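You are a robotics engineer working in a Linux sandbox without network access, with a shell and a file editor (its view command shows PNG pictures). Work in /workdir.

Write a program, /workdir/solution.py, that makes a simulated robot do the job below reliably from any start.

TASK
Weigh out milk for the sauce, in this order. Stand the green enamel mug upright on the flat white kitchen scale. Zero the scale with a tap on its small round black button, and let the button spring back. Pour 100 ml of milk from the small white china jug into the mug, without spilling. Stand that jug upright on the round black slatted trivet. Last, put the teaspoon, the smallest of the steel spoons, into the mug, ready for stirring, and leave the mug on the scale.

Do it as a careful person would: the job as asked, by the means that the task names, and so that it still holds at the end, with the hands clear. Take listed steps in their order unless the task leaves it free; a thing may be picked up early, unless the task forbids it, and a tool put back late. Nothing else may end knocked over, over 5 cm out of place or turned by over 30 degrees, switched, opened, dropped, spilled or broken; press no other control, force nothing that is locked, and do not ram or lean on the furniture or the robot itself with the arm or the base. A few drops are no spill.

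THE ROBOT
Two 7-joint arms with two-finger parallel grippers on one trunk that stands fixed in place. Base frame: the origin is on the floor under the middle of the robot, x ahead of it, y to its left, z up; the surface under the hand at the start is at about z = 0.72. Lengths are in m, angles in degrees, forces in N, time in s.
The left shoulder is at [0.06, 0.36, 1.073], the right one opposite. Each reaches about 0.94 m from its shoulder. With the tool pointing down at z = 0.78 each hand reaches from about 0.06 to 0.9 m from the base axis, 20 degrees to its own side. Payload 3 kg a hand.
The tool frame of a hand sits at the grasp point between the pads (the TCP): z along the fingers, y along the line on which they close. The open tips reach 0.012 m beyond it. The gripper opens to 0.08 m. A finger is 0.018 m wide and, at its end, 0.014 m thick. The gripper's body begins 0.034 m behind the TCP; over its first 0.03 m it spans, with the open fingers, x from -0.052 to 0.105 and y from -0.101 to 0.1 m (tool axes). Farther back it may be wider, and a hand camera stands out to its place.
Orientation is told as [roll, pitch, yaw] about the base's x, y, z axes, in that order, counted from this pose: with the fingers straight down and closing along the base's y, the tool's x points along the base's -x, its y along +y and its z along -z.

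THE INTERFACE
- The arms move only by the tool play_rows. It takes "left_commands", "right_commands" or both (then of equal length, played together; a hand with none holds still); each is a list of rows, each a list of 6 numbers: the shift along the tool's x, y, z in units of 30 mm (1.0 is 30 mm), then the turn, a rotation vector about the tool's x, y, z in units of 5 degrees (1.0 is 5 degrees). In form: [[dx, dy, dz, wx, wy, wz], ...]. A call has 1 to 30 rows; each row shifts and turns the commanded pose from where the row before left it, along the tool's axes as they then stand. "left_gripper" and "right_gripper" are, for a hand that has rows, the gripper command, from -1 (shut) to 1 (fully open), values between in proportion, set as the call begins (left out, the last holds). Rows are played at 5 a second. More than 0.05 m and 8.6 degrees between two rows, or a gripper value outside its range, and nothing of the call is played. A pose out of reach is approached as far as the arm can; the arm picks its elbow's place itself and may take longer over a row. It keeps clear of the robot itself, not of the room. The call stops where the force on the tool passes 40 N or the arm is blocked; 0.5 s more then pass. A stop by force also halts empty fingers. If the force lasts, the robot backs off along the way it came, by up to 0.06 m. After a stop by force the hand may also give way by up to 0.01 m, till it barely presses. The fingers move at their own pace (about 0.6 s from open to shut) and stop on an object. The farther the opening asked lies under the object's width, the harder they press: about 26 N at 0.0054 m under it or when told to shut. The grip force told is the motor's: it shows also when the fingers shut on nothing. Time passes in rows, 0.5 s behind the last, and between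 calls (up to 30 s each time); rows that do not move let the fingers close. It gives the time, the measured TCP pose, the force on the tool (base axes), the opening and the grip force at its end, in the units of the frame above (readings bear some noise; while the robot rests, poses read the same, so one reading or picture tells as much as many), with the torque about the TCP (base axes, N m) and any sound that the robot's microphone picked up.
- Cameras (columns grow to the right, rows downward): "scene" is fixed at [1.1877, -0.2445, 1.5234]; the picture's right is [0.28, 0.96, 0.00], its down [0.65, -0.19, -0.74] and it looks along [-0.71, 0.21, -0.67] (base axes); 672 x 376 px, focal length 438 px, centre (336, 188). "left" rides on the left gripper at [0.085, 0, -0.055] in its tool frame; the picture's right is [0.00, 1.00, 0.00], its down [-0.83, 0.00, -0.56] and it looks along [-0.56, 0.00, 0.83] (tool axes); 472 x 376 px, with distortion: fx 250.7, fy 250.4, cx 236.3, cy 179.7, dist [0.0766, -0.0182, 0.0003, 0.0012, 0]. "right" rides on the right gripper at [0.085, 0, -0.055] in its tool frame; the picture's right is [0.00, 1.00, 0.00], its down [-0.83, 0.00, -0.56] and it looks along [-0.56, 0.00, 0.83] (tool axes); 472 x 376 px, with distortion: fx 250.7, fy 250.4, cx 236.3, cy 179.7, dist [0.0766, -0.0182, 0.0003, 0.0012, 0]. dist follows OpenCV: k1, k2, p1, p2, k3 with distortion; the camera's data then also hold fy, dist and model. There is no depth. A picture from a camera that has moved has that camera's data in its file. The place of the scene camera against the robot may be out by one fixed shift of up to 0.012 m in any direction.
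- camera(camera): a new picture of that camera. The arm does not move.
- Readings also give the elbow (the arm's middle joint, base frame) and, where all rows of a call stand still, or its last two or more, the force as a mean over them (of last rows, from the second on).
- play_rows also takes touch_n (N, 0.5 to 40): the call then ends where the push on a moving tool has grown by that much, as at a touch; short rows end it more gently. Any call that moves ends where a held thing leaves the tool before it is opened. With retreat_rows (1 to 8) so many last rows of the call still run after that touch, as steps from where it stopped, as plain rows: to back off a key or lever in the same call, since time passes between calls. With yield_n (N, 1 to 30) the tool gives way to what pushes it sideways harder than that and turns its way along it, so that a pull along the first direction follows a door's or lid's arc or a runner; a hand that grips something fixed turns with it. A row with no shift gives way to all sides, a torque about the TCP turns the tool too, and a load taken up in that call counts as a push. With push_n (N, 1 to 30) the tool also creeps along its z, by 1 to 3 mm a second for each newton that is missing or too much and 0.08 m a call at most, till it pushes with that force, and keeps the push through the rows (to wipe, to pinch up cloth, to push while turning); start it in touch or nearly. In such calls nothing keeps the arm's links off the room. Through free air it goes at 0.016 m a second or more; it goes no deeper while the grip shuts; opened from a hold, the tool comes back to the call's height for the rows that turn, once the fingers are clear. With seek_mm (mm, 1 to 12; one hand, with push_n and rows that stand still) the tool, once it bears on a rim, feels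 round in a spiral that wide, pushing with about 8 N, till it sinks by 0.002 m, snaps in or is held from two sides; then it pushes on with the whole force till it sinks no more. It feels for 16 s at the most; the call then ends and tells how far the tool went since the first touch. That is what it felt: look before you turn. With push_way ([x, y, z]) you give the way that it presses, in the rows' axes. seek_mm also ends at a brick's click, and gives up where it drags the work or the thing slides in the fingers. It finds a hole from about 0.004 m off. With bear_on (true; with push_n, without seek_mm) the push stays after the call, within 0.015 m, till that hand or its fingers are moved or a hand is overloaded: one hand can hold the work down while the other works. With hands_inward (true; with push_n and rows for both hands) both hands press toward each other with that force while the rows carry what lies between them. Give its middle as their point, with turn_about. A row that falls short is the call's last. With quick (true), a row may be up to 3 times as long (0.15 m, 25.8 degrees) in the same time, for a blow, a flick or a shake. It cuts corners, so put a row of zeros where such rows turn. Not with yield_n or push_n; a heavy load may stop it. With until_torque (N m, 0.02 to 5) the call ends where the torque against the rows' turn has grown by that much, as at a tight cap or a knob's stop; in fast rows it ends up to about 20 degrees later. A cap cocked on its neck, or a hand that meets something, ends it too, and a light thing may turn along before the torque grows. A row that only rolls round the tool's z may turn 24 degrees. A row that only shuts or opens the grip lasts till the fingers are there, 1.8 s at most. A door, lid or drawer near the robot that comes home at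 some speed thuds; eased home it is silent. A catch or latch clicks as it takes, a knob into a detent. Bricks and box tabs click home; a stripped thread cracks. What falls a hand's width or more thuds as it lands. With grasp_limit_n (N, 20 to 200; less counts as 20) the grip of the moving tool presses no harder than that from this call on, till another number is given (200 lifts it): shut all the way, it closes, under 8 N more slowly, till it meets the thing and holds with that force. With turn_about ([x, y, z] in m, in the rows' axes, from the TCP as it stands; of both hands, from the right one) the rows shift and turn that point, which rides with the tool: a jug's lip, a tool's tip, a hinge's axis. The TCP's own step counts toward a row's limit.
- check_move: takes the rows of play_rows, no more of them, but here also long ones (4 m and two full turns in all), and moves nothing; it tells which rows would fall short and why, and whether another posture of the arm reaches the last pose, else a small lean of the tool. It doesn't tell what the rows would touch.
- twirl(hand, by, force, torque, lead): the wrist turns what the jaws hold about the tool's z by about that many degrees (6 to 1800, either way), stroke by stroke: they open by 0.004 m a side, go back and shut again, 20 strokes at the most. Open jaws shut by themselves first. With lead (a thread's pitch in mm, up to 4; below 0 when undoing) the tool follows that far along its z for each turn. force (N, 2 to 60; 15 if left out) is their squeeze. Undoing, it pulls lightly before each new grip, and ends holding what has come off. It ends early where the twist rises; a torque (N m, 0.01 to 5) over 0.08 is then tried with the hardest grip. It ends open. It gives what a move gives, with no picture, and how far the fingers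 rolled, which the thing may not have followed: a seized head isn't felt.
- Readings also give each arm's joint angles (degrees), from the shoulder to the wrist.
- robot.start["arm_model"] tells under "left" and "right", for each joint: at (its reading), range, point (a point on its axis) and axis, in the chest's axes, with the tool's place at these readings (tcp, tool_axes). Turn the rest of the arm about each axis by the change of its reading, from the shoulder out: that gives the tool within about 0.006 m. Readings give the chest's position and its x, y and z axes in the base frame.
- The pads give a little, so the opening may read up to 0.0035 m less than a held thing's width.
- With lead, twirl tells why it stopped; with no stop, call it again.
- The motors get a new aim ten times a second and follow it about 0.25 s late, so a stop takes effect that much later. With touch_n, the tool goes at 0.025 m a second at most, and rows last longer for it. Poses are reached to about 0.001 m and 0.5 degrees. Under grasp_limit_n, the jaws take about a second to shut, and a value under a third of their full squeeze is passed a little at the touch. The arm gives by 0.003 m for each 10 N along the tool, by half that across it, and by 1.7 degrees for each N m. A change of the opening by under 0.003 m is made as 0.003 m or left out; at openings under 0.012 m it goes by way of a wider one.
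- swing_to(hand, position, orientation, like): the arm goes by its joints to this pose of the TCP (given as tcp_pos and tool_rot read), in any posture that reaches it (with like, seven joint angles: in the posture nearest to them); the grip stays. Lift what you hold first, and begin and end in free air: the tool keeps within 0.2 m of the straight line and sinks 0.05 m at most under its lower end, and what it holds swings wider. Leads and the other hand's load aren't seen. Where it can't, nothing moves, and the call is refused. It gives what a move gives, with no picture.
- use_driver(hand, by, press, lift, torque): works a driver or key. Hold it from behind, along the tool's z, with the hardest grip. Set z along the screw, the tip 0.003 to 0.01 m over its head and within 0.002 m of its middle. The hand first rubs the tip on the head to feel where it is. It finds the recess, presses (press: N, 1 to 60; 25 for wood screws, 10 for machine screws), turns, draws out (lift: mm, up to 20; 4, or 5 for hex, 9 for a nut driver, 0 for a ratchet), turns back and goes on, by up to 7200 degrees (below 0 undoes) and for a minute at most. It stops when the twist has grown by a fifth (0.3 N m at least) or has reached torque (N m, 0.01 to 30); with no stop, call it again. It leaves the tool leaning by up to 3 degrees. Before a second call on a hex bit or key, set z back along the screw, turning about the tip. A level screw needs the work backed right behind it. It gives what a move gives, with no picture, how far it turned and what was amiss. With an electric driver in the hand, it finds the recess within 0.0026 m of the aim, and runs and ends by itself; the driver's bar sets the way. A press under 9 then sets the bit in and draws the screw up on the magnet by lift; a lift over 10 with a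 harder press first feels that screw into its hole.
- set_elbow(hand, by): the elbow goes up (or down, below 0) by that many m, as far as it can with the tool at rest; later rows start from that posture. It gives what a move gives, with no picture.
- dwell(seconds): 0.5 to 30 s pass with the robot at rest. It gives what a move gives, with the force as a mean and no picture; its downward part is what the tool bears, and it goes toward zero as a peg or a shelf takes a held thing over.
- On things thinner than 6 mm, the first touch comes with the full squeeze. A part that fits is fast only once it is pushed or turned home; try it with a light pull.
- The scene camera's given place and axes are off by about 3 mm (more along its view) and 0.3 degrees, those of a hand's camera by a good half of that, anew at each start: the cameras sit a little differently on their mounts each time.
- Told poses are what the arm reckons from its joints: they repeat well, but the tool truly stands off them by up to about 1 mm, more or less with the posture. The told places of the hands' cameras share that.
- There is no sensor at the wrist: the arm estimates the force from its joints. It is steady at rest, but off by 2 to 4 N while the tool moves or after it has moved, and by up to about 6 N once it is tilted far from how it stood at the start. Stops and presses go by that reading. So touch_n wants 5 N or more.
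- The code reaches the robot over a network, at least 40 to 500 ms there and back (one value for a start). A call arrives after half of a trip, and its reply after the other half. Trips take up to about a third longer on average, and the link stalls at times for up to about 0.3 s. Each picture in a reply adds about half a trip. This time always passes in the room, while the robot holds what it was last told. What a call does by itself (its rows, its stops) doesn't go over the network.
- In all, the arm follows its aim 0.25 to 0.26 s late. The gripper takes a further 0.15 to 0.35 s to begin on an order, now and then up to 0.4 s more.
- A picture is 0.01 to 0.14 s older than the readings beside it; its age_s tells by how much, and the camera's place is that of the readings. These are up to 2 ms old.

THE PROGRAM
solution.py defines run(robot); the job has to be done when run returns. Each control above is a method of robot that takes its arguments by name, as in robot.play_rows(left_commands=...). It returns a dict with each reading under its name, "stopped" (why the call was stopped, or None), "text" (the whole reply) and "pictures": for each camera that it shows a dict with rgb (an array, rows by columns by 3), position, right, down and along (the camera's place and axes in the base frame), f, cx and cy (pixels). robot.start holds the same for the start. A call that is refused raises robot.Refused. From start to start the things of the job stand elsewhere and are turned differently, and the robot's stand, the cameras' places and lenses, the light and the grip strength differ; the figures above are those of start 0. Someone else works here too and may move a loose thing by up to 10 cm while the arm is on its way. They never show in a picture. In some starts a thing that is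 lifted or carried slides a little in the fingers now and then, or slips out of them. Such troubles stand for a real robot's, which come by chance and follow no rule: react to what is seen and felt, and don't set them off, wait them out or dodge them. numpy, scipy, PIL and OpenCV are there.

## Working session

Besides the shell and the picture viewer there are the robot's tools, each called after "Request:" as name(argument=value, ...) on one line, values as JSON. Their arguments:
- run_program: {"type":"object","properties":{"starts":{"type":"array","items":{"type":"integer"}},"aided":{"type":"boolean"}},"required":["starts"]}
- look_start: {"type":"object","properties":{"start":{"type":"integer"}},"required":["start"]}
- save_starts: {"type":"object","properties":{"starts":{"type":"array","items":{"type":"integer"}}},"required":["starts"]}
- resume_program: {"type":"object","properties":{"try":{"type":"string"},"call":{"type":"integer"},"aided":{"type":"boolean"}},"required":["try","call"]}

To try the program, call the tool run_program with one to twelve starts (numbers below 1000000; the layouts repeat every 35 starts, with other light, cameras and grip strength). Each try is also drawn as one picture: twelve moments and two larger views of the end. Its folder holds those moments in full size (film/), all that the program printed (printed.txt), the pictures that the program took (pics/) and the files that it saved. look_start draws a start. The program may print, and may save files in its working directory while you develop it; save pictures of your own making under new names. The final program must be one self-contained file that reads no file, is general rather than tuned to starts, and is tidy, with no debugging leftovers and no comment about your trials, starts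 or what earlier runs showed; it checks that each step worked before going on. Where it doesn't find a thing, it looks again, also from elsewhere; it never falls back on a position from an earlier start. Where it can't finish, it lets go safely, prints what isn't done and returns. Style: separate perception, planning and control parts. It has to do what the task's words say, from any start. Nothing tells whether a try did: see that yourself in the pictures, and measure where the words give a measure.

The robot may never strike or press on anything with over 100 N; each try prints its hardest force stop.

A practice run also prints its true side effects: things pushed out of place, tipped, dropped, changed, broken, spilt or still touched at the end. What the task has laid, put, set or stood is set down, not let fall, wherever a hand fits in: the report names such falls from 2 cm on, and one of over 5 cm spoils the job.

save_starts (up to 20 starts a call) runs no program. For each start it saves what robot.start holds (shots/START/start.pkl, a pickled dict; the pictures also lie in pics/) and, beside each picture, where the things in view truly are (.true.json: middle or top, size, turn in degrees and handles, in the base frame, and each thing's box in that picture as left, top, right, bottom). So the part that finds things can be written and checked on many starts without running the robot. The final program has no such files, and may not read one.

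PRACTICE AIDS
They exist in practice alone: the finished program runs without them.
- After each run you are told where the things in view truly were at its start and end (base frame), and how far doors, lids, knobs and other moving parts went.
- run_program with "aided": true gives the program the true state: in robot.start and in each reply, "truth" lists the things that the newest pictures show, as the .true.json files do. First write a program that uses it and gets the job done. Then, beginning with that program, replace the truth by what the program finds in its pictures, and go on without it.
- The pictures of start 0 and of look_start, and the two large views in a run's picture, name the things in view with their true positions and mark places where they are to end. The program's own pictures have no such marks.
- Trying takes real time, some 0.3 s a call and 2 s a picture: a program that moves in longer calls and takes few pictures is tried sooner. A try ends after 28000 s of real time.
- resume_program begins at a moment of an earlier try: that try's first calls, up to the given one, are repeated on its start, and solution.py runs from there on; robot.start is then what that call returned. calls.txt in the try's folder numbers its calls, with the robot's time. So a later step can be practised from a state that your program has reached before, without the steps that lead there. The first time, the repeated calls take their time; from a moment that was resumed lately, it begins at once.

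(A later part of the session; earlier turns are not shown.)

```bash
cd /workdir; cat src/c_plan.py
```

```text
# ======================================================================================
# Planning
# ======================================================================================

TRAVEL_HEIGHT = 1.0  # free moves of an empty hand begin and end this high
HOVER = 0.10  # the height over its aim from which a hand takes a close look
CLUTTER_TOP = TABLE + 0.105  # the arm's links stay above this
# Spheres (x, y, z, radius) that enclose a hand and its wrist.
HAND_SPHERES = np.array(
    [(0, y, z, 0.036) for y in (-0.085, -0.043, 0, 0.043, 0.085) for z in (0.055, 0.092)]
    + [(0.035, 0, 0.062, 0.032), (-0.087, 0, 0.06, 0.028), (-0.05, 0, 0.08, 0.016),
       (0, 0.048, 0.008, 0.024), (0, -0.048, 0.008, 0.024), (0, 0, 0.14, 0.06), (0, 0, 0.215, 0.056)])
LINK_RADII = np.array([0.06, 0.055, 0.055, 0.08, 0.065, 0.065, 0.08, 0.07])
ARM_RADII = np.r_[HAND_SPHERES[:, 3], LINK_RADII]

Option = namedtuple("Option", "cost path choice")  # a path of hand poses and what it stands for
Plan = namedtuple("Plan", "cost side path joints choice")
Grip = namedtuple("Grip", "cost hand opening widths")  # hand pose in the thing's frame; widths that mean a hold
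Goal = namedtuple("Goal", "cost poses lets_go", defaults=[True])  # the thing's poses from its arrival on


class Arm:
    """Kinematics of one arm, for many postures (rows of joint angles in radians) at once."""

    def __init__(self, model, chest, chest_axes):
        self.rest = np.radians(model["at"])
        self.low, self.high = np.radians(model["range"]).T
        self.points = np.array(model["point"]) @ chest_axes + chest
        self.spins = np.array(model["axis"]) @ chest_axes
        self.spins /= np.linalg.norm(self.spins, axis=1, keepdims=True)
        self.tcp = np.array(model["tcp"]) @ chest_axes + chest
        self.hand_axes = (np.array(model["tool_axes"]) @ chest_axes).T @ TOOL_AXES
        self.cross = np.array([np.cross(np.eye(3), spin) for spin in self.spins])
        self.shoulder = self.points[1]
        self.outward = np.sign(self.shoulder[1])

    def frames(self, joints):
        """TCP, hand axes, and each joint's point and axis."""
        turn, shift = np.tile(np.eye(3), (len(joints), 1, 1)), np.zeros((len(joints), 3))
        points, spins = np.empty((2, len(joints), 7, 3))
        for i, cross in enumerate(self.cross):
            points[:, i], spins[:, i] = turn @ self.points[i] + shift, turn @ self.spins[i]
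            angle = (joints[:, i] - self.rest[i])[:, None, None]
            turn = turn @ (np.eye(3) + np.sin(angle) * cross + (1 - np.cos(angle)) * (cross @ cross))
            shift = points[:, i] - turn @ self.points[i]
        return turn @ self.tcp + shift, turn @ self.hand_axes, points, spins

    def pose(self, posture):
        tcp, hand, *_ = self.frames(posture[None])
        return pose_from(tcp[0], hand[0])

    def solve(self, joints, poses, rounds, damping):
        """Move each posture toward its pose by the least joint motion; also give the error left."""
        target = axes(poses)
        for _ in range(rounds):
            tcp, hand, points, spins = self.frames(joints)
            twist = Rotation.from_matrix(target @ hand.transpose(0, 2, 1)).as_rotvec()
            error = np.hstack([poses[:, :3] - tcp, 0.3 * twist])
            jacobian = np.concatenate([np.cross(spins, tcp[:, None] - points), 0.3 * spins], 2)
            gram = jacobian.transpose(0, 2, 1) @ jacobian + damping ** 2 * np.eye(6)
            step = (jacobian @ np.linalg.solve(gram, error[..., None]))[..., 0]
            step *= 0.4 / np.maximum(np.abs(step).max(1, keepdims=True), 0.4)
            joints = np.clip(joints + step, self.low, self.high)
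        return joints, np.abs(error).max(1)

    def postures(self, poses):
        """Distinct postures that reach the poses, and the index of the pose that each reaches."""
        seeds = np.radians([(-swivel * 0.8, 20, swivel, 110, forearm, 40, wrist) for swivel, forearm, wrist
                            in product((0, -35, 35, -75, 75), (0, -110, 110), (-140, -45, 50))])
        owner = np.repeat(np.arange(len(poses)), len(seeds))
        joints = np.tile(seeds, (len(poses), 1))
        joints[:, 0] += self.spins[0, 2] * np.radians(bearing((poses[owner, :3] - self.shoulder).T))
        joints, error = self.solve(joints, poses[owner], 20, 0.02)
        joints, owner = joints[error < 1e-3], owner[error < 1e-3]
        keep = np.unique(np.c_[owner, np.round(joints[:, ::2] / 0.5)], axis=0, return_index=True)[1]
        return joints[keep], owner[keep]

    def spheres(self, joints):
        """Centres of the spheres that enclose hand and arm, in the order of ARM_RADII."""
        tcp, hand, points, spins = self.frames(joints)
        elbow, wrist, across = points[:, 3], points[:, 4], 0.07 * spins[:, 5]
        links = [wrist, wrist + across, wrist - across]
        links += [wrist + share * (elbow - wrist) for share in (0.25, 0.5, 0.75, 1)]
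        links.append((elbow + self.shoulder) / 2)
        return np.hstack([tcp[:, None] + HAND_SPHERES[:, :3] @ hand.transpose(0, 2, 1), np.stack(links, 1)])

    def entry(self, pose):
        """Where a path to the pose begins: high above it, at an easy distance from the shoulder."""
        distance = flat_distance(pose, self.shoulder)
        outward = (np.clip(distance, 0.38, 0.74) - distance) * heading(bearing(pose[:3] - self.shoulder))
        return at_height(pose, max(pose[2], TRAVEL_HEIGHT)) + np.r_[outward, 0, 0, 0]

    def stretch(self, poses):
        """Least distance from the shoulder to the wrist with the hand at these poses."""
        up = axes(poses)[..., 2]
        gap = self.shoulder - poses[..., :3] - 0.207 * up
        along = (gap * up).sum(-1)
        return np.hypot(along, np.linalg.norm(gap - along[..., None] * up, axis=-1) - 0.088)

    def strain(self, joints, others):
        """Cost of postures: joint limits, a straight elbow, and nearness to room and other arm."""
        def excess(value, free, span):
            return np.maximum(0, (value - free) / span) ** 2

        centres = self.spheres(joints)
        links, elbow = centres[:, -len(LINK_RADII):], centres[:, -2]
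        slack = np.degrees(np.minimum(joints - self.low, self.high - joints).min(1))
        gap = (np.linalg.norm(centres[:, 4::2, None] - others, axis=3)
               - ARM_RADII[4::2, None] - ARM_RADII).min((1, 2))
        side = elbow[:, 1] * self.outward
        return (excess(-slack, -18, 5) + excess(-np.degrees(joints[:, 3]), -55, 8)
                + excess(-(links[..., 2] - LINK_RADII).min(1), -CLUTTER_TOP - 0.02, 0.007)
                + excess(-gap, -0.04, 0.012) + excess(side, 0.52, 0.035)
                + excess(-side - np.maximum(elbow[:, 0], 0), -0.26, 0.03)
                + 0.3 * excess(np.abs(side - abs(self.shoulder[1])), 0, 0.2)
                + excess(-elbow[:, 2], -self.shoulder[2] - 0.06, 0.04))


def leg_steps(paths, step=0.05, turn=12.0):
    change = np.abs(np.diff(paths, axis=-2))
    steps = np.maximum(np.linalg.norm(change[..., :3], axis=-1) / step, change[..., 3:].max(-1) / turn)
    return np.maximum(1, np.ceil(steps.reshape(-1, steps.shape[-1]).max(0))).astype(int)


class Planner:
    """Chooses grips, paths and postures for the two arms."""

    MAX_STRETCH = 0.7155
    MAX_STRAIN = 9.0

    def __init__(self, start):
        chest, chest_axes = np.array(start["chest position"]), np.array(start["chest axes"])
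        self.arms = {side: Arm(start["arm_model"][side], chest, chest_axes) for side in SIDES}
        self.shoulders = [arm.shoulder for arm in self.arms.values()]
        self.parks = {side: self.rank(side, [Option(0, np.array([self.park_pose(side)] * 2), None)],
                                      np.full((len(ARM_RADII), 3), 9.0))[0] for side in SIDES}

    def park_pose(self, side):
        outward = self.arms[side].outward
        return make_pose((0.36, 0.45 * outward, 1.13), roll=-20 * outward, pitch=14)

    def parked_other(self, side):
        other = other_side(side)
        return self.arms[other].spheres(self.parks[other].joints[:1])[0]

    def rank(self, side, options, others=None, joints=None, limit=40):
        """The options that the arm can follow, best first, each with its postures on the way.

        With joints the paths go on from that posture; otherwise the first posture is chosen too.
        """
        arm = self.arms[side]
        others = self.parked_other(side) if others is None else others
        if not options:
            return []
        paths = np.array([option.path for option in options])
        stretch = arm.stretch(paths[:, 1:]).max(1)
        costs = np.array([option.cost for option in options])
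        order = np.argsort(costs + 150 * np.maximum(0, stretch - 0.70))
        order = order[stretch[order] < self.MAX_STRETCH]
        for first in range(0, min(len(order), 8 * limit), limit):
            batch = order[first:first + limit]
            if joints is None:
                start, owner = arm.postures(paths[batch, 0])
            else:
                start, owner = np.tile(joints, (len(batch), 1)), np.arange(len(batch))
            owner, strain, tracks = self._follow(arm, start, batch[owner], paths, others, joints is None)
            plans = {}
            for i in np.argsort(costs[owner] + strain):
                option = options[owner[i]]
                plans.setdefault(owner[i], Plan(option.cost + strain[i], side, option.path, tracks[i], option.choice))
            if plans:
                return list(plans.values())
        return []

    def _follow(self, arm, joints, owner, paths, others, free_start):
        """Track the paths as the robot does and keep the postures that get through."""
        if not len(owner):
            return owner, np.zeros(0), None
        worst = arm.strain(joints, others)
        allowed = np.full(len(owner), self.MAX_STRAIN) if free_start else np.maximum(self.MAX_STRAIN, worst + 2)
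        tracks = joints[:, None]
        for leg, steps in enumerate(leg_steps(paths[np.unique(owner)])):
            for share in np.arange(1, steps + 1) / steps:
                poses = paths[owner, leg] * (1 - share) + paths[owner, leg + 1] * share
                joints, error = arm.solve(joints, poses, 3, 0.005)
                worst = np.maximum(worst, arm.strain(joints, others))
                keep = (error < 0.002) & (worst < allowed)
                joints, owner, worst, allowed, tracks = (a[keep] for a in (joints, owner, worst, allowed, tracks))
                if not len(owner):
                    return owner, worst, None
            tracks = np.hstack([tracks, joints[:, None]])
        return owner, worst, tracks

    def swings(self, side, start, end, others):
        """The postures through which an arm gets to the end, directly or by a detour; none if it cannot."""
        arm = self.arms[side]
        if self._can_swing(arm, [start, end], others):
            return [end]
        shifts = [(0, 0, 0.12), (0.1, 0, 0.2), (0, 0.2 * arm.outward, 0)]
        for share, shift in product((0.5, 0.7, 0.3), shifts):
            between = start + share * (end - start)
            between = arm.solve(between[None], arm.pose(between)[None] + np.r_[shift, 0, 0, 0], 8, 0.02)[0][0]
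            if self._can_swing(arm, [start, between, end], others):
                return [between, end]
        return []

    @staticmethod
    def _can_swing(arm, postures, others):
        """Whether the straight ways between the postures stay high and clear of the other arm."""
        centres = arm.spheres(np.vstack([np.linspace(a, b, 15) for a, b in zip(postures, postures[1:])]))
        gaps = np.linalg.norm(centres[:, :, None] - others, axis=3) - ARM_RADII[:, None] - ARM_RADII
        lowest = (centres[..., 2] - ARM_RADII).min(1)
        return (gaps.min() > 0.01 and lowest.min() > min(CLUTTER_TOP + 0.08, lowest[[0, -1]].min() - 0.01)
                and (np.abs(centres[..., 1]) + ARM_RADII).max() < 0.76)

    def _carries(self, side, kind, thing, hold, goals, relief):
        """Options for carrying a thing to a goal, and for rising from there if it is let go."""
        for goal in goals:
            ending = list(compose(np.array(goal.poses), hold))
            ending += [self.arms[side].entry(ending[-1])] * goal.lets_go
            for cost, way in carrying_ways(kind, thing, goal.poses[0], relief):
                yield Option(goal.cost + cost, [*compose(way, hold), *ending], goal)

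    def hauls(self, kind, thing, grips, goals, relief):
        """Plans, for either arm, for taking a thing from where it lies to one of the goals."""
        plans, grasps = [], [compose(thing, grip.hand) for grip in grips]
        for side, arm in self.arms.items():
            approaches = [Option(grip.cost, np.array([arm.entry(grasp), raised(grasp, HOVER), grasp]), grip)
                          for grip, grasp in zip(grips, grasps)]
            options = []
            for approach in self.rank(side, approaches, limit=80)[:12 if kind == "mug" else 5]:
                grip = approach.choice
                options += [Option(grip.cost + cost, unwrapped([*approach.path, *path]), grip)
                            for cost, path, _ in self._carries(side, kind, thing, grip.hand, goals(side, grip.hand), relief)]
            plans += self.rank(side, options)
        return sorted(plans, key=lambda plan: plan.cost)

    def stopovers(self, onward, thing, relief):
        """Goals on the bare table from which the onward plans exist, each at the cost of those."""
        def remoteness(spot):
            return flat_distance(spot, thing) + 3 * max(flat_distance(spot, arm.shoulder) for arm in self.arms.values())

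        spots, goals = [], []
        for spot in sorted(relief.free_spots(0.085), key=remoteness):
            if len(spots) < 4 and len(goals) < 8 and all(flat_distance(spot, other) > 0.1 for other in spots):
                spots.append(spot)
                for yaw in range(0, 360, 60):
                    goals += [standing_goal(spot, yaw, plan.cost) for plan in onward(make_pose(spot, yaw=yaw))[:1]]
        return goals

    def deliver(self, side, kind, hand, hold, joints, goals, relief):
        """Plans for taking a thing that is in the hand to one of the goals."""
        options = [option._replace(path=unwrapped([hand, *option.path]))
                   for option in self._carries(side, kind, compose(hand, invert(hold)), hold, goals, relief)]
        return self.rank(side, options, joints=joints)

    def look(self, side, target, turns, distance=0.24):
        """Plans for a view of the target from above."""
        toward = bearing(target - self.arms[side].shoulder)
        options = []
        for turn, slant in product(turns, (10, 22, 34, 46)):
            pose = view_pose(target, toward + turn, slant, distance)
            pose = at_height(pose, max(pose[2], CLUTTER_TOP + 0.06))
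            options.append(Option(abs(turn) / 80 + slant / 30, np.array([self.arms[side].entry(pose), pose]), None))
        return self.rank(side, options)

    def watch(self, pour, scale, mug):
        """Plans for the other hand to see the display, unhidden, and the mug all through a pour."""
        side, pourer = other_side(pour.side), self.arms[pour.side]
        tracks = pourer.spheres(pour.joints[-len(POUR_TILTS) - 1:])
        blockers = np.vstack([tracks.reshape(-1, 3), to_world(mug, [(0, 0, 0.02), (0, 0, 0.06), (0.055, 0, 0.045)])])
        radii = np.r_[np.tile(ARM_RADII, len(tracks)), 0.047, 0.049, 0.027]
        display = to_world(scale, SCALE_DISPLAY)
        corners = to_world(scale, SCALE_DISPLAY + np.array(list(product((-1, 1), (-1, 1), (0,)))) * [*DISPLAY_HALF, 0])
        options = []
        for around, slant, distance in product(range(0, 360, 15), (20, 30, 40, 50, 58), (0.17, 0.21, 0.25, 0.30)):
            back = heading(around) * np.sin(np.radians(slant)) + UP * np.cos(np.radians(slant))
            rays = (display + distance * back - corners)[:, None]
            offsets = blockers - corners[:, None]
            nearest = np.clip((offsets * rays).sum(2) / (rays ** 2).sum(2), 0, 1)[..., None] * rays
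            view_gap = (np.linalg.norm(offsets - nearest, axis=2) - radii).min()
            if view_gap < 0.004:
                continue
            for spin, aside in product(range(0, 360, 45), (0, 20)):
                pose = view_pose(display, around + 180, slant, distance, spin, aside)
                mug_cut = out_of_picture(pose, mug[:3] + 0.02 * UP)
                centres = to_world(pose, HAND_SPHERES[:, :3])
                gap = (np.linalg.norm(centres[:, None] - blockers, axis=2) - radii - HAND_SPHERES[:, 3:]).min()
                lowest = (centres[:, 2] - HAND_SPHERES[:, 3]).min()
                if gap > 0.03 and lowest > CLUTTER_TOP and tilt_of(pose) < 72 and mug_cut < 0.25:
                    away = pose + np.r_[0.07 * heading(bearing(pose[:3] - mug[:3])) + 0.07 * UP, 0, 0, 0]
                    cost = (12 * distance / np.cos(np.radians(slant)) + 40 * max(0, 0.06 - gap)
                            + 60 * max(0, 0.015 - view_gap) + tilt_of(pose) / 60 + 4 * mug_cut)
                    options.append(Option(cost, np.array([self.arms[side].entry(away), away, pose]), None))
        arm = self.arms[side]
        return [plan for plan in self.rank(side, options, tracks[0])
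                if (np.linalg.norm(arm.spheres(plan.joints[-1:])[0][:, None] - blockers, axis=2)
                    - radii - ARM_RADII[:, None]).min() > 0.02]

    def tap(self, side, scale, relief):
        """Plans for pressing the scale's button with the shut fingertips."""
        button = to_world(scale, SCALE_BUTTON)
        toward = bearing(button - self.arms[side].shoulder)
        options = []
        for yaw, pitch, roll in product(range(-180, 180, 10), (-14, 0, 14, 28), (-18, -11, 0, 11, 18)):
            pose = make_pose((0, 0, 0), roll, pitch, yaw)
            tip = np.array([0.006 * np.sign(pitch), -0.008 * np.sign(roll), -FINGER_REACH])
            pose[:3] = button - axes(pose) @ tip
            gap = relief.gap(to_world(raised(pose, -0.003), HAND_BODY))
            cost = (abs(wrap(yaw - toward)) / 120 + abs(pitch) / 20 + abs(roll) / 20
                    + 150 * max(0, 0.012 - gap) + 400 * max(0, -gap))
            options.append(Option(cost, np.array([self.arms[side].entry(pose), pose]), None))
        return self.rank(side, options)


def other_side(side):
    return SIDES[1 - SIDES.index(side)]


def view_pose(target, yaw, slant, distance, spin=0, aside=0):
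    """Hand pose whose camera sees the target along a line slanted from the vertical toward yaw.

    The camera is spun about that line, and tipped so that the target shows aside of the fingers.
    """
    line = axes(make_pose((0, 0, 0), pitch=-slant, yaw=yaw))
    hand = line @ axes(make_pose((0, 0, 0), pitch=CAMERA_SLANT - aside, yaw=spin))
    return pose_from(target + distance * line[:, 2] - hand @ CAMERA_PLACE, hand)


def out_of_picture(pose, point):
    """How far, in focal lengths, a point lies outside the middle of the picture that a hand takes."""
    down, right, back = to_world(invert(compose(pose, make_pose(CAMERA_PLACE, pitch=-CAMERA_SLANT))), point)
    return max(0, down / back - 0.5, -down / back - 0.35, abs(right / back) - 0.65)


def carrying_ways(kind, thing, arrival, relief):
    """Costs and poses of the ways that keep a thing just clear of what it passes, turning it either way round."""
    shortest = wrap(arrival[5] - thing[5])
    for turn in (shortest, shortest - 360 * np.sign(shortest)):
        if abs(turn) < 335:
            turning = np.linspace(thing, np.r_[arrival[:5], thing[5] + turn], Relief.ROUTE_LEGS + 1)
            lowest = (axes(turning)[:, 2] @ SOLIDS[kind].T).min(1, keepdims=True)
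            for cost, points in relief.routes(kind, tuple(thing[:3]), tuple(arrival[:3])):
                yield cost + abs(turn) / 150, np.c_[points - lowest * UP, turning[:, 3:]]


def crowding(relief, hand, opening, fingers=True):
    """Cost of a hand pose for coming near the things around it."""
    points = np.vstack([HAND_BODY, finger_points(opening)]) if fingers else HAND_BODY
    gap = relief.gap(to_world(hand, points))
    return 100 * max(0, 0.008 - gap) + 400 * max(0, -gap)


def mug_grips(mug, relief):
    """Pinches of the mug's wall from above, away from the handle."""
    grips = []
    for around, quarter, pitch in product(range(60, 301, 30), (-90, 90), (0, -20, 20, -33, 33, -42, 42)):
        depth = np.interp(abs(pitch), (20, 42), (0.016, 0.006))
        hand = make_pose((MUG_WALL - 0.001) * heading(around) + (MUG_HEIGHT - depth) * UP, 0, pitch, around + quarter)
        cost = (pitch / 17) ** 2 + crowding(relief, compose(mug, hand), 0.04)
        grips.append(Grip(cost, hand, 0.04, (0.0015, 0.009)))
    return grips


def jug_grips(jug, relief):
    """The neck from above, with the camera over the handle; the jug hangs under this grip."""
    return [Grip(0, make_pose((0, 0, 0.0865)), FULL_OPENING, (0.057, 0.0625))]


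def spoon_grips(spoon, relief, places=(-0.046,), leans=(0, 10, 20, 30)):
    """Pinches across the spoon at the given places, with the fingertips just off the table."""
    grips = []
    for x, lean, facing, roll in product(places, leans, (0, 180), (0, -8, 8)):
        width = 2 * np.interp(x, *SPOON_PROFILE.T[:2])
        hand = make_pose((x - FINGER_REACH * np.sin(np.radians(lean)), 0, 0), roll, -lean * np.cos(np.radians(facing)), facing)
        hand[2] = 0.0005 - to_world(hand, finger_points(width))[:, 2].min()
        cost = (abs(lean - 15) / 25 + abs(roll) / 4 + 20 * abs(x - places[0]) + 0.8 * (facing == 0)
                + crowding(relief, compose(spoon, hand), width + 0.022, False))
        grips.append(Grip(cost, hand, width + 0.022, (0.0005, width + 0.004)))
    return grips


def any_spoon_grips(spoon, relief):
    return spoon_grips(spoon, relief, (-0.02, -0.046, 0.0, 0.046), (-20, -10, 0, 10, 20, 30))


# The grips that serve the job, and those that will do for shifting a thing on the table.
GRIPS = {"mug": (mug_grips, mug_grips), "jug": (jug_grips, jug_grips), "spoon": (spoon_grips, any_spoon_grips)}


def standing_goal(position, yaw, cost=0.0):
    return Goal(cost, [make_pose(position + 0.025 * UP, yaw=yaw), make_pose(position, yaw=yaw)])


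def mug_goals(scale, shoulders):
    """On the pan within reach of a pour, with the handle away from the button and from the jug's side."""
    place = to_world(scale, SCALE_PAN - [0.008, 0, 0])
    shoulder = min(shoulders, key=lambda point: flat_distance(point, place))
    place += np.clip(flat_distance(shoulder, place) - 0.79, 0, 0.022) * heading(bearing(shoulder - place))
    return [standing_goal(place, scale[5] + turn, abs(turn - 120) / 60) for turn in (105, 120, 135)]


def trivet_goals(trivet):
    return [standing_goal(trivet[:3] + TRIVET_HEIGHT * UP, yaw) for yaw in range(0, 360, 20)]


POUR_TILTS = (22, 30, 38, 46, 56, 66, 76)
MAX_TILT = 82


def pour_pose(mug, yaw, tilt, hold):
    """The jug's pose with its lip over the mug, as low as jug and hand can go without touching."""
    pose = make_pose((0, 0, 0), pitch=tilt, yaw=yaw)
    lip = mug[:3] - np.interp(tilt, (22, 40), (0.002, 0.017)) * heading(yaw)
    pose[:3] = lip - axes(pose) @ JUG_LIP
    points = to_world(pose, np.vstack([SOLIDS["jug"], to_world(hold, np.vstack([HAND_BODY, finger_points(0.06)]))]))
    outside = np.maximum(0, flat_distance(points.T, mug) - MUG_RIM - 0.005)
    return raised(pose, (mug[2] + MUG_HEIGHT + 0.011 - 2 * outside - points[:, 2]).max())


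def pour_goals(mug, hold, shoulder):
    """Pours in the direction of the shoulder, which keeps the wrist within reach."""
    home = bearing(shoulder - mug[:3])
    goals = []
    for aside in range(-60, 61, 12):
        yaw = home + aside
        if abs(wrap(yaw + 180 - mug[5])) > 45:
            inward = np.clip(flat_distance(mug, shoulder) - 0.77, 0, 0.1) * heading(home)
            ready = make_pose(mug[:3] + inward + (MUG_HEIGHT + 0.022) * UP, yaw=yaw)
            goals.append(Goal((aside / 40) ** 2, [ready] + [pour_pose(mug, yaw, t, hold) for t in POUR_TILTS], False))
    return goals


def spoon_goals(mug, hold):
    """Bowl down at the mug's bottom, handle slanting up over the opposite side of the rim."""
    goals = []
    hand = to_world(hold, np.vstack([HAND_BODY, finger_points(0.024)]))
    for slope in (56, 62, 68, 74):
        pose = make_pose((0, 0, 0), pitch=slope)
        points = to_world(pose, SOLIDS["spoon"])
        sunk = points[points[:, 2] < points[:, 2].min() + MUG_HEIGHT]
        room = np.sqrt((MUG_WALL - 0.007) ** 2 - sunk[:, 1] ** 2)
        pose[:3] = (room - sunk[:, 0]).min(), 0, MUG_FLOOR + 0.002 - points[:, 2].min()
        around = to_world(pose, hand)
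        gap = np.hypot(np.hypot(around[:, 0], around[:, 1]) - MUG_WALL, np.maximum(0, around[:, 2] - MUG_HEIGHT)).min()
        if gap > 0.009:
            inside = (slope - 56) / 12 + 100 * max(0, 0.015 - gap)
            for yaw in range(0, 360, 20):
                rest = compose(make_pose(mug[:3], yaw=yaw), pose)
                above = rest + np.r_[-0.022 * heading(yaw) + (MUG_HEIGHT + 0.012) * UP, 0, 0, 0]
                goals.append(Goal(inside, [above, rest]))
    return goals[:36]
```

```bash
cd /workdir; cat src/d1_rig.py src/d2_work.py
```

```text
# ======================================================================================
# Control
# ======================================================================================

class Rig:
    """The robot's controls in terms of hand poses."""

    ROW_TIME = 0.2
    MAX_ROWS = 30

    def __init__(self, robot):
        self.robot = robot
        self.readings = dict(robot.start)
        self.aims = {side: self.pose(side) for side in SIDES}

    def pose(self, side):
        return np.r_[self.readings[f"{side}_tcp_pos"], self.readings[f"{side}_tool_rot"]]

    def joints(self, side):
        return np.radians(self.readings[f"{side}_joint angles"])

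    def width(self, side):
        return self.readings[f"{side}_gripper_width"]

    def time(self):
        return self.readings["t"]

    def _call(self, control, **arguments):
        reply = getattr(self.robot, control)(**arguments)
        self.readings.update(reply)
        return reply

    def picture(self, side):
        return self._call("camera", camera=side)["pictures"][side]

    def wait(self, seconds):
        self._call("dwell", seconds=seconds)

    def swing(self, side, pose, joints):
        """Go by the joints to a pose in the given posture; tell whether the hand got there."""
        try:
            self._call("swing_to", hand=side, position=pose[:3].tolist(), orientation=wrap(pose[3:]).tolist(),
                       like=np.degrees(joints).tolist())
        except self.robot.Refused:
            return False
        self.aims[side] = self.pose(side)
        return np.linalg.norm(self.aims[side][:3] - pose[:3]) < 0.01

    def set_opening(self, side, opening):
        self._call("play_rows", **{f"{side}_commands": [[0.0] * 6] * 4, f"{side}_gripper": self._order(opening)})
        return self.width(side)

    def move(self, side, *poses, speed=0.2, spin=40.0, opening=None, flowing=False, **guards):
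        """Go through the poses, easing into and out of each leg unless flowing; tell whether it ran to its end."""
        if opening is not None:
            guards[f"{side}_gripper"] = self._order(opening)
        path = unwrapped([self.aims[side], *poses])
        calls = [[]]
        for stretch in [path] if flowing else zip(path, path[1:]):
            for leg in self._legs(stretch, speed, spin):
                if len(calls[-1]) + len(leg) > self.MAX_ROWS:
                    calls.append([])
                calls[-1] += leg
        return all(self._play(side, steps, guards) for steps in calls)

    def tap(self, side, depth, force):
        """Go down slowly till the push has grown by the force, and back off in the same call."""
        sinks = [*np.arange(0.001, depth, 0.001), depth - 0.008, depth - 0.016]
        self._play(side, [raised(self.aims[side], -sink) for sink in sinks], {"touch_n": force, "retreat_rows": 2})

    def _legs(self, path, speed, spin):
        change = np.diff(path, axis=0)
        times = np.maximum(np.linalg.norm(change[:, :3], axis=1) / speed, np.abs(change[:, 3:]).sum(1) / spin) + 1e-6
        pose_at = interp1d(np.r_[0, np.cumsum(times)] / times.sum(), path, axis=0, fill_value="extrapolate")
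        rows = times.sum() / self.ROW_TIME
        parts = max(1, int(np.ceil(rows / (self.MAX_ROWS - 3))))
        count = int(np.ceil(rows / parts)) + (2 if rows > 1.5 else 1)
        pace = np.minimum(np.minimum(np.arange(count), np.arange(count)[::-1]) + 1, 3)
        shares = np.cumsum(pace) / pace.sum()
        return [list(pose_at((part + shares) / parts)) for part in range(parts)]

    def _play(self, side, steps, guards):
        rows = []
        for before, after in zip([self.aims[side]] + steps, steps):
            tool = axes(before) @ TOOL_AXES
            turn = Rotation.from_matrix(tool.T @ axes(after) @ TOOL_AXES).as_rotvec(degrees=True)
            rows.append(np.r_[(after[:3] - before[:3]) @ tool / 0.03, turn / 5].tolist())
        stopped = self._call("play_rows", **{f"{side}_commands": rows}, **guards)["stopped"]
        reached = self.pose(side)
        miss, skew = np.linalg.norm(reached[:3] - steps[-1][:3]), angle_between(reached, steps[-1])
        self.aims[side] = reached if stopped or miss > 0.0035 or skew > 1.5 else steps[-1]
        return not stopped and miss < 0.008 and skew < 4

    @staticmethod
    def _order(opening):
        return float(np.clip(2 * opening / FULL_OPENING - 1, -1, 1))

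# A thing in a hand. Hold is the hand's pose in the thing's frame, and looks is that pose as the
# camera has it; origin is where the thing was taken from.
Load = namedtuple("Load", "side kind grip hold looks origin")
GENTLE = 0.04  # m/s at which things are lifted and lowered


class Worker:
    """Looks for things, takes them, carries them and sets them down, checking each move."""

    # Poses of the left hand, mirrored for the right one, from which the table is searched.
    STATIONS = [(0.45, 0.14, 1.06, 6, 22, 0), (0.56, 0.28, 1.02, 0, 30, 0), (0.42, 0.46, 1.02, 0, 38, 0),
                (0.38, 0.16, 1.02, 0, 40, -30)]
    EASY = 5.0  # a haul that costs more is weighed against one with a stopover

    def __init__(self, robot):
        self.rig, self.planner, self.scene = Rig(robot), Planner(robot.start), Scene()
        self.things = self.scene.things
        self.load = None
        self.camera_offsets, self.first_views = {}, []

    # Looking

    def calibrate(self):
        """Find where the hands' cameras truly sit; the pictures of the start then serve as first views."""
        for side in SIDES:
            picture, hand = self.rig.robot.start["pictures"][side], self.rig.pose(side)
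            self.park(side)
            self.camera_offsets[side] = camera_offset(picture, hand, self.rig.picture(side))
            self.first_views.append(View(picture, hand, FULL_OPENING, self.camera_offsets[side]))

    def _view_of(self, side, picture):
        return View(picture, self.rig.pose(side), self.rig.width(side), self.camera_offsets[side])

    def view(self, side):
        """A new view from a hand, less what the load and the other arm hide."""
        view = self._view_of(side, self.rig.picture(side))
        view.hide({self.load.kind: self._carried()} if self.load else {}, zip(self._spheres(other_side(side)), ARM_RADII))
        return view

    def views_of(self, target, distance=0.24):
        """Go to one view of the target after another."""
        self.free_hands()
        side = min(SIDES, key=lambda side: flat_distance(target, self.planner.arms[side].shoulder))
        for turns in ((0, -25, 25), (45, 70), (-45, -70)):
            plans = self.planner.look(side, target, turns, distance)
            if plans:
                if not near(self.rig.aims[side], plans[0].path[-1], 0.015, 5):
                    self.rig.move(side, self.enter(plans).path[-1], opening=FULL_OPENING)
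                yield self.view(side)

    def find_missing(self):
        """Look for what is missing: around its last place, then over the whole table from more and more sides."""
        for kind in [kind for kind in self.things if kind in self.scene.missing]:
            any(self.scene.track(kind, view) for view in self.views_of(self.things[kind][:3], 0.3))
        if not self.scene.missing:
            return
        views, self.first_views = self.first_views, []
        for side in SIDES:
            self.park(side)
        views += [self.view(side) for side in SIDES]
        for station in self.STATIONS:
            for side, arm in self.planner.arms.items():
                self.rig.move(side, np.multiply(station, [1, arm.outward, 1, arm.outward, 1, arm.outward]))
                views.append(self.view(side))
                self.rig.move(side, self.planner.park_pose(side))
            self.scene.find_missing(views, Scene.LIKELY if station is self.STATIONS[-1] else Scene.CLEAR)
            if not self.scene.missing:
                return
        raise Unfinished("cannot find the " + " or the ".join(self.scene.missing))

    def confirm(self, kind, *views, expected=None, turn=14):
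        """Make sure that a thing is where it was thought to be, and refine its pose."""
        expected = self.things[kind] if expected is None else expected
        if not any(self.scene.track(kind, view) for view in views):
            raise Setback(f"the {kind} is not in view")
        if not near(self.things[kind], expected, 0.014, turn):
            raise Setback(f"the {kind} is not where it was")

    def recheck(self, kind, views):
        """Make sure that a thing has not been moved, as far as the views show it."""
        doubts = []
        for view in views:
            in_place = self.scene.in_place(kind, view)
            if in_place:
                return
            if in_place is not None:
                doubts.append(view)
        if doubts:
            self.confirm(kind, *doubts)

    def both_views(self, side):
        """A view from this hand and, if it is asked for, one from the other."""
        return map(self.view, (side, other_side(side)))

    # Moving an empty hand

    def _spheres(self, side):
        return self.planner.arms[side].spheres(self.rig.joints(side)[None])[0]

    def _rise(self, side):
        pose = self.rig.aims[side]
        if pose[2] < TRAVEL_HEIGHT - 0.01:
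            self.rig.move(side, at_height(pose, min(pose[2] + HOVER, TRAVEL_HEIGHT)), self.planner.arms[side].entry(pose))

    def _swing(self, plan):
        """Swing to the start of a plan; tell whether the arm got there."""
        side = plan.side
        postures = self.planner.swings(side, self.rig.joints(side), plan.joints[0], self._spheres(other_side(side)))
        poses = [self.planner.arms[side].pose(posture) for posture in postures[:-1]] + [plan.path[0]]
        return bool(postures) and all(self.rig.swing(side, *stop) for stop in zip(poses, postures))

    def park(self, side):
        park = self.planner.parks[side]
        if np.abs(self.rig.joints(side) - park.joints[0]).max() > 0.15:
            self._rise(side)
            if not self._swing(park):
                hand = self.rig.aims[side]
                self.rig.move(side, np.r_[park.path[0][:2], hand[2:]])
                if not self.rig.swing(side, park.path[0], park.joints[0]):
                    self.rig.move(side, park.path[0])

    def enter(self, plans):
        """Swing to the start of the first plan that can be reached, and give that plan."""
        for plan in plans[:24]:
            if not self.load:
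                self.park(other_side(plan.side))
            self._rise(plan.side)
            if self._swing(plan):
                return plan
            self.park(plan.side)
            if self._swing(plan):
                return plan
        raise Setback("the arms find no way there")

    # Handling things

    def bring(self, kind, goals, suits=lambda plan: True):
        """Bring a thing to the start of one of its goals, by way of a stopover if need be; give the plan."""
        relief = self.scene.relief(without=kind)
        proper_grips, any_grips = GRIPS[kind]

        def onward(thing):
            return self.planner.hauls(kind, thing, proper_grips(thing, relief), goals, relief)

        if self.load:
            plan = self._carry(goals, suits)
            if plan:
                return plan
            self.set_aside(self.planner.stopovers(onward, self._carried(), relief))
        thing = self.things[kind]
        plans = onward(thing)
        if not plans or plans[0].cost > self.EASY:
            stops = self.planner.stopovers(onward, thing, relief)
            detours = self.planner.hauls(kind, thing, any_grips(thing, relief), lambda *_: stops, relief)
            if detours and (not plans or detours[0].cost + 2 < plans[0].cost):
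                self._pick(kind, detours)
                self.set_aside(stops)
                plans = onward(self.things[kind])
        self._pick(kind, plans)
        plan = self._carry(goals, suits)
        if not plan:
            raise Setback(f"the {kind} has to be taken anew")
        return plan

    def _pick(self, kind, plans):
        plan = self.enter(plans)
        side, grip, planned = plan.side, plan.choice, self.things[kind]
        for height, speed in ((HOVER, 0.2), (0.035, 0.1)):
            above = raised(compose(self.things[kind], grip.hand), height)
            arrived = self.rig.move(side, above, speed=speed, opening=grip.opening)
            self.confirm(kind, self.view(side), expected=planned, turn=30)
            if not arrived:
                raise Setback(f"the hand did not get to the {kind}")
        grasp = compose(self.things[kind], grip.hand)
        self.rig.move(side, grasp, speed=0.025, touch_n=8)
        if not (near(self.rig.pose(side), grasp, 0.004, 3)
                and grip.widths[0] <= self.rig.set_opening(side, 0) <= grip.widths[1]):
            self._let_go(side, grip.opening)
            raise Setback(f"the fingers missed the {kind}")
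        looks = fit_hold(kind, self.view(side), self.rig.pose(side), grip.hand, 0.02)
        self.load = Load(side, kind, grip, grip.hand, looks.pose if looks.score > Scene.LIKELY[kind] else grip.hand,
                         self.things[kind])
        self.move_load(raised(grasp, Relief.CLEARANCE))

    def _carried(self):
        return compose(self.rig.pose(self.load.side), invert(self.load.hold))

    def move_load(self, *poses, speed=GENTLE, spin=35):
        """Move the hand with its load, make sure that the load came along, and see how it sits now."""
        side, kind, grip, hold, looks, _ = self.load
        arrived = self.rig.move(side, *poses, speed=speed, spin=spin, flowing=True)
        if not arrived:
            self.rig.wait(1.0)
        view = self._view_of(side, self.rig.picture(side))
        self.things[kind] = self._carried()
        if self.rig.width(side) < 0.6 * grip.widths[0]:
            self.release(at_height(make_pose(self.things[kind][:3], yaw=self.things[kind][5]), TABLE), grip.opening)
            self.scene.missing.append(kind)
            raise Setback(f"the {kind} slipped out")
        seen = fit_hold(kind, view, self.rig.pose(side), looks, 0.15)
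        if seen.score > Scene.LIKELY[kind]:
            self.load = self.load._replace(hold=compose(compose(hold, invert(looks)), seen.pose), looks=seen.pose)
        if not arrived:
            raise Setback(f"the {kind} did not get through")

    def holds_well(self):
        return near(self.load.hold, self.load.grip.hand, 0.009, 7)

    def _carry(self, goals, suits=lambda plan: True):
        """Carry the load to the start of a goal, planning anew whenever it slides; give the plan, if any."""
        for _ in range(6):
            side, kind, _, hold, *_ = self.load
            plans = self.planner.deliver(side, kind, self.rig.aims[side], hold, self.rig.joints(side),
                                         goals(side, hold), self.scene.relief(without=kind))
            plan = next(filter(suits, plans), None)
            if not plan:
                break
            lift, *route, arrival = plan.path[1:Relief.ROUTE_LEGS + 3]
            for poses, speed in (([lift], GENTLE), (route, 2 * GENTLE), ([arrival], GENTLE)):
                if not near(poses[-1], self.rig.aims[side], 0.003, 1):
                    self.move_load(*poses, speed=speed)
                if not near(self.load.hold, hold, 0.002, 2):
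                    break
            else:
                return plan
        return None

    def free_hands(self):
        if self.load:
            self.set_aside()

    def set_aside(self, stops=()):
        """Stand the load on the bare table: at one of the stops, or else near where it came from."""
        side, kind, *_, origin = self.load
        spots = sorted(self.scene.relief(without=kind).free_spots(0.07), key=lambda spot: flat_distance(spot, origin))
        anywhere = [standing_goal(spot, origin[5] + turn, 10 * flat_distance(spot, origin))
                    for spot, turn in product(spots[:36:3], range(0, 360, 45))]
        plan = self._carry(lambda *_: stops) or self._carry(lambda *_: anywhere)
        if not plan:
            self.move_load(self.planner.arms[side].entry(self.rig.aims[side]))
            plan = self._carry(lambda *_: anywhere)
        if not plan:
            raise Unfinished(f"there is no place for the {kind}")
        self.set_down(plan.choice.poses[-1])

    def stand_on(self, base, kind, goals):
        """Stand a thing on the scale or the trivet, after a last look that it is still there."""
        plan = self.bring(kind, lambda *_: goals)
        self.recheck(base, self.both_views(plan.side))
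        self.set_down(plan.choice.poses[-1])

    def set_down(self, rest):
        """Lower the load till it stands, let go, and see that it stands there."""
        side, kind, grip, hold, *_ = self.load
        self.rig.move(side, compose(raised(rest, 0.012), hold), speed=0.025, touch_n=8)
        self.rig.move(side, compose(raised(rest, -0.003 if kind == "spoon" else -0.009), hold), speed=0.008, touch_n=6)
        self.release(rest, grip.opening)
        view = self.view(side)
        self.confirm(kind, view)
        self.scene.carver.add(view, self.things)

    def release(self, rest, opening):
        side, self.things[self.load.kind] = self.load.side, rest
        self.load = None
        self._let_go(side, opening)

    def _let_go(self, side, opening):
        self.rig.set_opening(side, opening)
        clear = compose(self.rig.aims[side], make_pose(0.035 * UP))
        self.rig.move(side, clear, raised(clear, HOVER - 0.035), speed=0.08)
```

```bash
cd /workdir; cat src/d3_job.py; cat dev/wrap.py; ps aux | grep t_search | head; cat /tmp/a.txt
```

```text
class Job:
    """The steps of the job, each checked before the next begins."""

    ATTEMPTS = 8
    ENOUGH = MILK_GRAMS - 3
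    GRAMS_PER_DEGREE = 5.5  # the most that a degree of tilt lets out
    RUN_ON = 2.0  # s for which milk goes on running at a steady tilt
    CUT_OFF = 0.8  # s from a picture till tilting back has stopped the flow

    def __init__(self, robot):
        self.worker, self.display = Worker(robot), Display()
        self.rig, self.planner, self.scene = self.worker.rig, self.worker.planner, self.worker.scene
        self.things = self.scene.things
        self.tap_force = 7.0
        self.milk = 0
        self.blind_posts = []  # places from which the display could not be read
        self.spoon_given = False
        self.steps = {"stand the mug on the scale": self.stand_mug, "zero the scale": self.zero_scale,
                      "pour 100 ml of milk": self.pour_milk, "stand the jug on the trivet": self.stand_jug,
                      "put the teaspoon into the mug": self.put_spoon, "see that all is in place": self.check_all}

    def do(self):
        self.worker.calibrate()
        for name, step in list(self.steps.items()):
            self._persist(step)
            del self.steps[name]
            print("Done:", name)

    def _persist(self, step):
        for _ in range(self.ATTEMPTS):
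            try:
                self.worker.find_missing()
                return step()
            except Setback as setback:
                print(f"Trying again: {setback}.")
        raise Unfinished("it went wrong too often")

    def clear_hands(self):
        """Set down whatever is still held and take both hands away."""
        for _ in range(3):
            with suppress(Setback, Unfinished):
                self.worker.free_hands()
        if self.worker.load:
            side, _, grip, *_ = self.worker.load
            self.rig.move(side, at_height(self.rig.aims[side], TABLE), speed=0.025, touch_n=8)
            self.worker.release(None, grip.opening)
        for side in SIDES:
            self.worker.park(side)

    def _weigh(self):
        """Read the scale from above, and see that the mug is where it was."""
        for view in self.worker.views_of(to_world(self.things["scale"], [-0.02, 0, 0.03])):
            self.worker.confirm("scale", view)
            self.worker.confirm("mug", view)
            self.scene.carver.add(view, self.things)
            grams = self.display.read(view, self.things["scale"])
            if grams is not None:
                return grams
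        raise Setback("the scale's display cannot be read")

    def _weigh_mug(self, distance=0.018, angle=35):
        """Stand the mug on the scale, unless it is that near its place there, and read the scale."""
        goals = mug_goals(self.things["scale"], self.planner.shoulders)
        if self.worker.load or not any(near(self.things["mug"], goal.poses[-1], distance, angle) for goal in goals):
            self.worker.stand_on("scale", "mug", goals)
        return self._weigh()

    def stand_mug(self):
        if self._weigh_mug() < 20:
            raise Setback("the scale does not bear the mug")

    def zero_scale(self):
        self._weigh_mug()
        relief, planned = self.scene.relief(), self.things["scale"]
        plan = self.worker.enter(sorted((plan for side in SIDES for plan in self.planner.tap(side, planned, relief)),
                                        key=lambda plan: plan.cost))
        side, touch = plan.side, compose(invert(planned), plan.path[-1])
        self.rig.move(side, raised(plan.path[-1], HOVER), opening=0)
        view = self.worker.view(side)
        self.worker.confirm("scale", view)
        self.worker.recheck("mug", [view])
        if self.rig.move(side, raised(compose(self.things["scale"], touch), 0.007), speed=0.025, touch_n=8):
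            self.rig.tap(side, 0.018, self.tap_force)
        self.rig.move(side, raised(self.rig.aims[side], HOVER - 0.01), speed=0.1)
        if abs(self._weigh()) > 1:
            self.tap_force = min(self.tap_force + 4, 24)
            raise Setback("the scale does not show zero")

    def pour_milk(self):
        def goals(side, hold):
            arm = self.planner.arms[side]
            far = arm.stretch(make_pose(self.things["trivet"][:3] + 0.15 * UP)) > Planner.MAX_STRETCH
            return [goal._replace(cost=goal.cost + 3 * far) for goal in pour_goals(self.things["mug"], hold, arm.shoulder)]

        def posts(pour):
            return [plan for plan in self.planner.watch(pour, self.things["scale"], self.things["mug"])
                    if all(np.linalg.norm(plan.path[-1][:3] - blind[:3]) > 0.04 for blind in self.blind_posts)]

        self.worker.free_hands()
        self.milk = self._weigh_mug()
        if self.milk < self.ENOUGH:
            pour = self.worker.bring("jug", goals, suits=lambda plan: self.worker.holds_well() and posts(plan))
            while self.milk < self.ENOUGH:
                post = self.worker.enter(posts(pour))
                try:
                    self.rig.move(post.side, *post.path[1:], speed=0.12, opening=FULL_OPENING)
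                    if not self._pour_watched(pour.choice.poses[0], post.side):
                        self.blind_posts.append(post.path[-1])
                finally:
                    self.rig.move(post.side, *post.path[1::-1], speed=0.12)
                    self.worker.park(post.side)

    def _pour_watched(self, ready, observer):
        """Pour till the scale shows enough, and right the jug; tell whether the scale could be read."""
        if not self._read_milk(observer):
            return False
        tilt = POUR_TILTS[0]
        try:
            while self.milk < self.ENOUGH:
                for tilt in self._tilts(observer, tilt):
                    self._tilt_jug(ready[5], tilt, 12)
                    if not self.worker.holds_well():
                        raise Setback("the jug has slid in the fingers")
                tilt = max(tilt - 10, POUR_TILTS[0])
                self._tilt_jug(ready[5], tilt, 30)
                self.rig.wait(1.5)
                if not self._read_milk(observer):
                    return False
            return True
        finally:
            if self.worker.load:
                self._tilt_jug(ready[5], POUR_TILTS[0], 30)
                self.worker.move_load(compose(ready, self.worker.load.hold), spin=20)

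    def _tilts(self, observer, tilt):
        """The tilts to go through, in steps that shrink as the scale nears the mark."""
        readings = [(self.rig.time(), self.milk)]
        while tilt <= MAX_TILT:
            yield tilt
            if not (self._read_milk(observer) or self._read_milk(observer)):
                return
            readings.append((self.rig.time(), self.milk))
            seconds, grams = np.subtract(readings[-1], readings[-2])
            rate = max(0.0, grams / seconds)
            if self.milk + rate * self.CUT_OFF >= MILK_GRAMS - 1.5:
                return
            step = 0.7 * (MILK_GRAMS - self.milk - rate * self.RUN_ON) / self.GRAMS_PER_DEGREE
            tilt += np.clip(step, 0.5 if rate == 0 else 0, 3)
        raise Unfinished("the jug has run dry")

    def _tilt_jug(self, yaw, tilt, spin):
        side, _, _, hold, *_ = self.worker.load
        now = compose(self.rig.aims[side], invert(hold))[4]
        tilts = [step for step in POUR_TILTS if min(now, tilt) + 3 < step < max(now, tilt) - 3][::1 if tilt > now else -1]
        path = [compose(pour_pose(self.things["mug"], yaw, step, hold), hold) for step in tilts + [tilt]]
        self.worker.move_load(*path, speed=0.06, spin=spin)

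    def _read_milk(self, observer):
        """See that the mug is in place and update the weight of the milk; tell whether it was legible."""
        view = self.worker.view(observer)
        if self.scene.in_place("mug", view) is False:
            self.scene.missing.append("mug")
            raise Setback("the mug is not under the jug")
        grams = self.display.read(view, self.things["scale"])
        if grams is None or not -3 <= grams - self.milk <= 35:
            return False
        self.milk = grams
        return True

    def stand_jug(self):
        trivet = self.things["trivet"]
        if self.worker.load or flat_distance(self.things["jug"], trivet) > TRIVET_RADIUS - 0.04:
            self.worker.stand_on("trivet", "jug", trivet_goals(trivet))

    def put_spoon(self):
        self.worker.free_hands()
        self._weigh_mug(0.07, 180)
        if not self.spoon_given:
            plan = self.worker.bring("spoon", lambda side, hold: spoon_goals(self.things["mug"], hold))
            self.worker.recheck("mug", self.worker.both_views(plan.side))
            rest = plan.choice.poses[-1]
            self.rig.move(plan.side, compose(rest, self.worker.load.hold), speed=0.025, touch_n=6)
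            if self.rig.pose(plan.side)[2] > compose(rest, self.worker.load.hold)[2] + 0.035:
                self.worker.move_load(compose(plan.choice.poses[0], self.worker.load.hold))
                raise Setback("the spoon did not go into the mug")
            self.worker.release(rest, 0.024)
            self.spoon_given = True
        if self._weigh() < self.milk + 5:
            self.spoon_given = False
            self.scene.missing.append("spoon")
            raise Setback("the scale does not bear the spoon")

    def check_all(self):
        self.worker.free_hands()
        self.stand_jug()
        view = next(self.worker.views_of(self.things["jug"][:3] + 0.05 * UP))
        self.worker.recheck("trivet", [view])
        self.worker.confirm("jug", view)


def run(robot):
    job = Job(robot)
    try:
        job.do()
    except (Unfinished, robot.Refused) as reason:
        print(f"Stopped: {reason}. Not done: {'; '.join(job.steps)}.")
    finally:
        job.clear_hands()


# ---------------------------------------------------------------- development logging
import pickle, time as _time, traceback, builtins
np.set_printoptions(precision=4, suppress=True, linewidth=250)
MAXCALLS = 520
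Job.ATTEMPTS = 5
_LOG, _META, _S = [], [], {"n": 0, "truth": {}, "t": 0, "tag": ""}


def log(*a):
    _LOG.append(f"[{_S['n']:3d} {_S['t']:6.1f}] " + " ".join(str(x) for x in a))


def print(*a):
    log("PRINT", *a)
    if not str(a[0]).startswith("Done"):
        builtins.print(f"[{_S['n']}]", *a)


def _true(kind):
    t = _S["truth"].get(TRUE_NAMES[kind])
    if t is None:
        return None
    try:
        return true_jug(t) if kind == "jug" and t.get("tilt", 0) > 0.5 and "handles" in t else true_pose(_S["truth"], kind)
    except Exception:
        return None


def _err(kind, pose):
    t = _true(kind)
    if t is None or pose is None:
        return "notruth"
    return f"err {((pose[:3] - t[:3]) * 1000).round(1)} {wrap(pose[3:] - t[3:]).round(1)} tilt {_S['truth'][TRUE_NAMES[kind]].get('tilt')}"


_call0 = Rig._call
def _call(self, control, **k):
    _S["n"] += 1
    if _S["n"] == MAXCALLS:
        raise Unfinished("DEV call cap")
    try:
        r = _call0(self, control, **k)
    except Exception as e:
        log(control, "REFUSED", str(e)[:300])
        raise
    _S["t"] = self.readings["t"]
    side = k.get("hand") or k.get("camera") or ("left" if "left_commands" in k else "right")
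    if control == "camera":
        _S["truth"] = {}
        for t in r.get("truth") or []:
            if "centre" in t or t["name"] not in _S["truth"]:
                _S["truth"][t["name"]] = t
        _META.append({"n": _S["n"], "side": side, "pic": {a: b for a, b in r["pictures"][side].items() if a != "rgb"},
                      "pose": self.pose(side), "width": self.width(side), "truth": _S["truth"],
                      "poses": {s: self.pose(s) for s in SIDES}, "joints": {s: self.joints(s) for s in SIDES},
                      "things": dict(_S["job"].things) if "job" in _S else {}, "load": _S["job"].worker.load and tuple(map(lambda x: tuple(x) if isinstance(x, Grip) else x, _S["job"].worker.load))})
        log("camera", side)
    else:
        extra = {a: b for a, b in k.items() if "commands" not in a and a not in ("position", "orientation", "like", "hand")}
        log(control, side, len(k.get(side + "_commands", [])), extra, "->", self.pose(side).round(4).tolist(), "w", self.width(side), "g", self.readings[side + "_grasp_force"],
            "F", self.readings[side + "_force"], "q", np.degrees(self.joints(side)).round().astype(int).tolist(),
            ("STOP " + str(r["stopped"])[:150]) if r["stopped"] else "", *[f"{a}={r[a]}" for a in r if "sound" in a and r[a]])
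    return r
Rig._call = _call

_move0 = Rig.move
def _move(self, side, *poses, **k):
    ok = _move0(self, side, *poses, **k)
    if not ok:
        log("  move short", (self.pose(side) - poses[-1]).round(4))
    return ok
Rig.move = _move

_adopt0 = Scene._adopt
def _adopt(self, kind, s, bar):
    log("  SEE", kind, round(float(s.score), 2), None if s.pose is None else s.pose.round(4), _err(kind, s.pose))
    return _adopt0(self, kind, s, bar)
Scene._adopt = _adopt

_hold0 = fit_hold
def fit_hold(kind, view, hand, hold, margin):
    s = _hold0(kind, view, hand, hold, margin)
    log("  HOLD", kind, round(float(s.score), 2), s.pose.round(4), _err(kind, compose(hand, invert(s.pose))))
    return s

_inpl0 = Scene.in_place
def _inpl(self, kind, view):
    r = _inpl0(self, kind, view)
    log("  INPLACE", kind, r, np.round(glimpse(kind, view, self.things[kind]), 2), _err(kind, self.things[kind]))
    return r
Scene.in_place = _inpl

_read0 = Display.read
def _read(self, view, scale):
    g = _read0(self, view, scale)
    log("  READ", g)
    return g
Display.read = _read

_enter0 = Worker.enter
def _enter(self, plans):
    p = _enter0(self, plans)
    log("  PLAN", p.side, round(p.cost, 1), "of", len(plans), p.choice.hand.round(3) if isinstance(p.choice, Grip) else "", np.degrees(p.joints[0]).round())
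    return p
Worker.enter = _enter

_init0 = Job.__init__
def _init(self, robot):
    _S["job"] = self
    _init0(self, robot)
Job.__init__ = _init

_run0 = run
def run(robot):
    t0 = _time.process_time()
    try:
        _run0(robot)
    except Exception:
        builtins.print(traceback.format_exc()[-1500:]); log(traceback.format_exc())
    finally:
        builtins.print("left:", list(_S["job"].steps), "milk", _S["job"].milk, "t", _S["t"], "calls", _S["n"], "cpu", round(_time.process_time() - t0))
        open("log.txt", "w").write("\n".join(_LOG) + "\n")
        pickle.dump(_META, open("meta.pkl", "wb"))
agent     5997  0.0  0.0   4320  2664 ?        S    07:05   0:00 grep t_search
```

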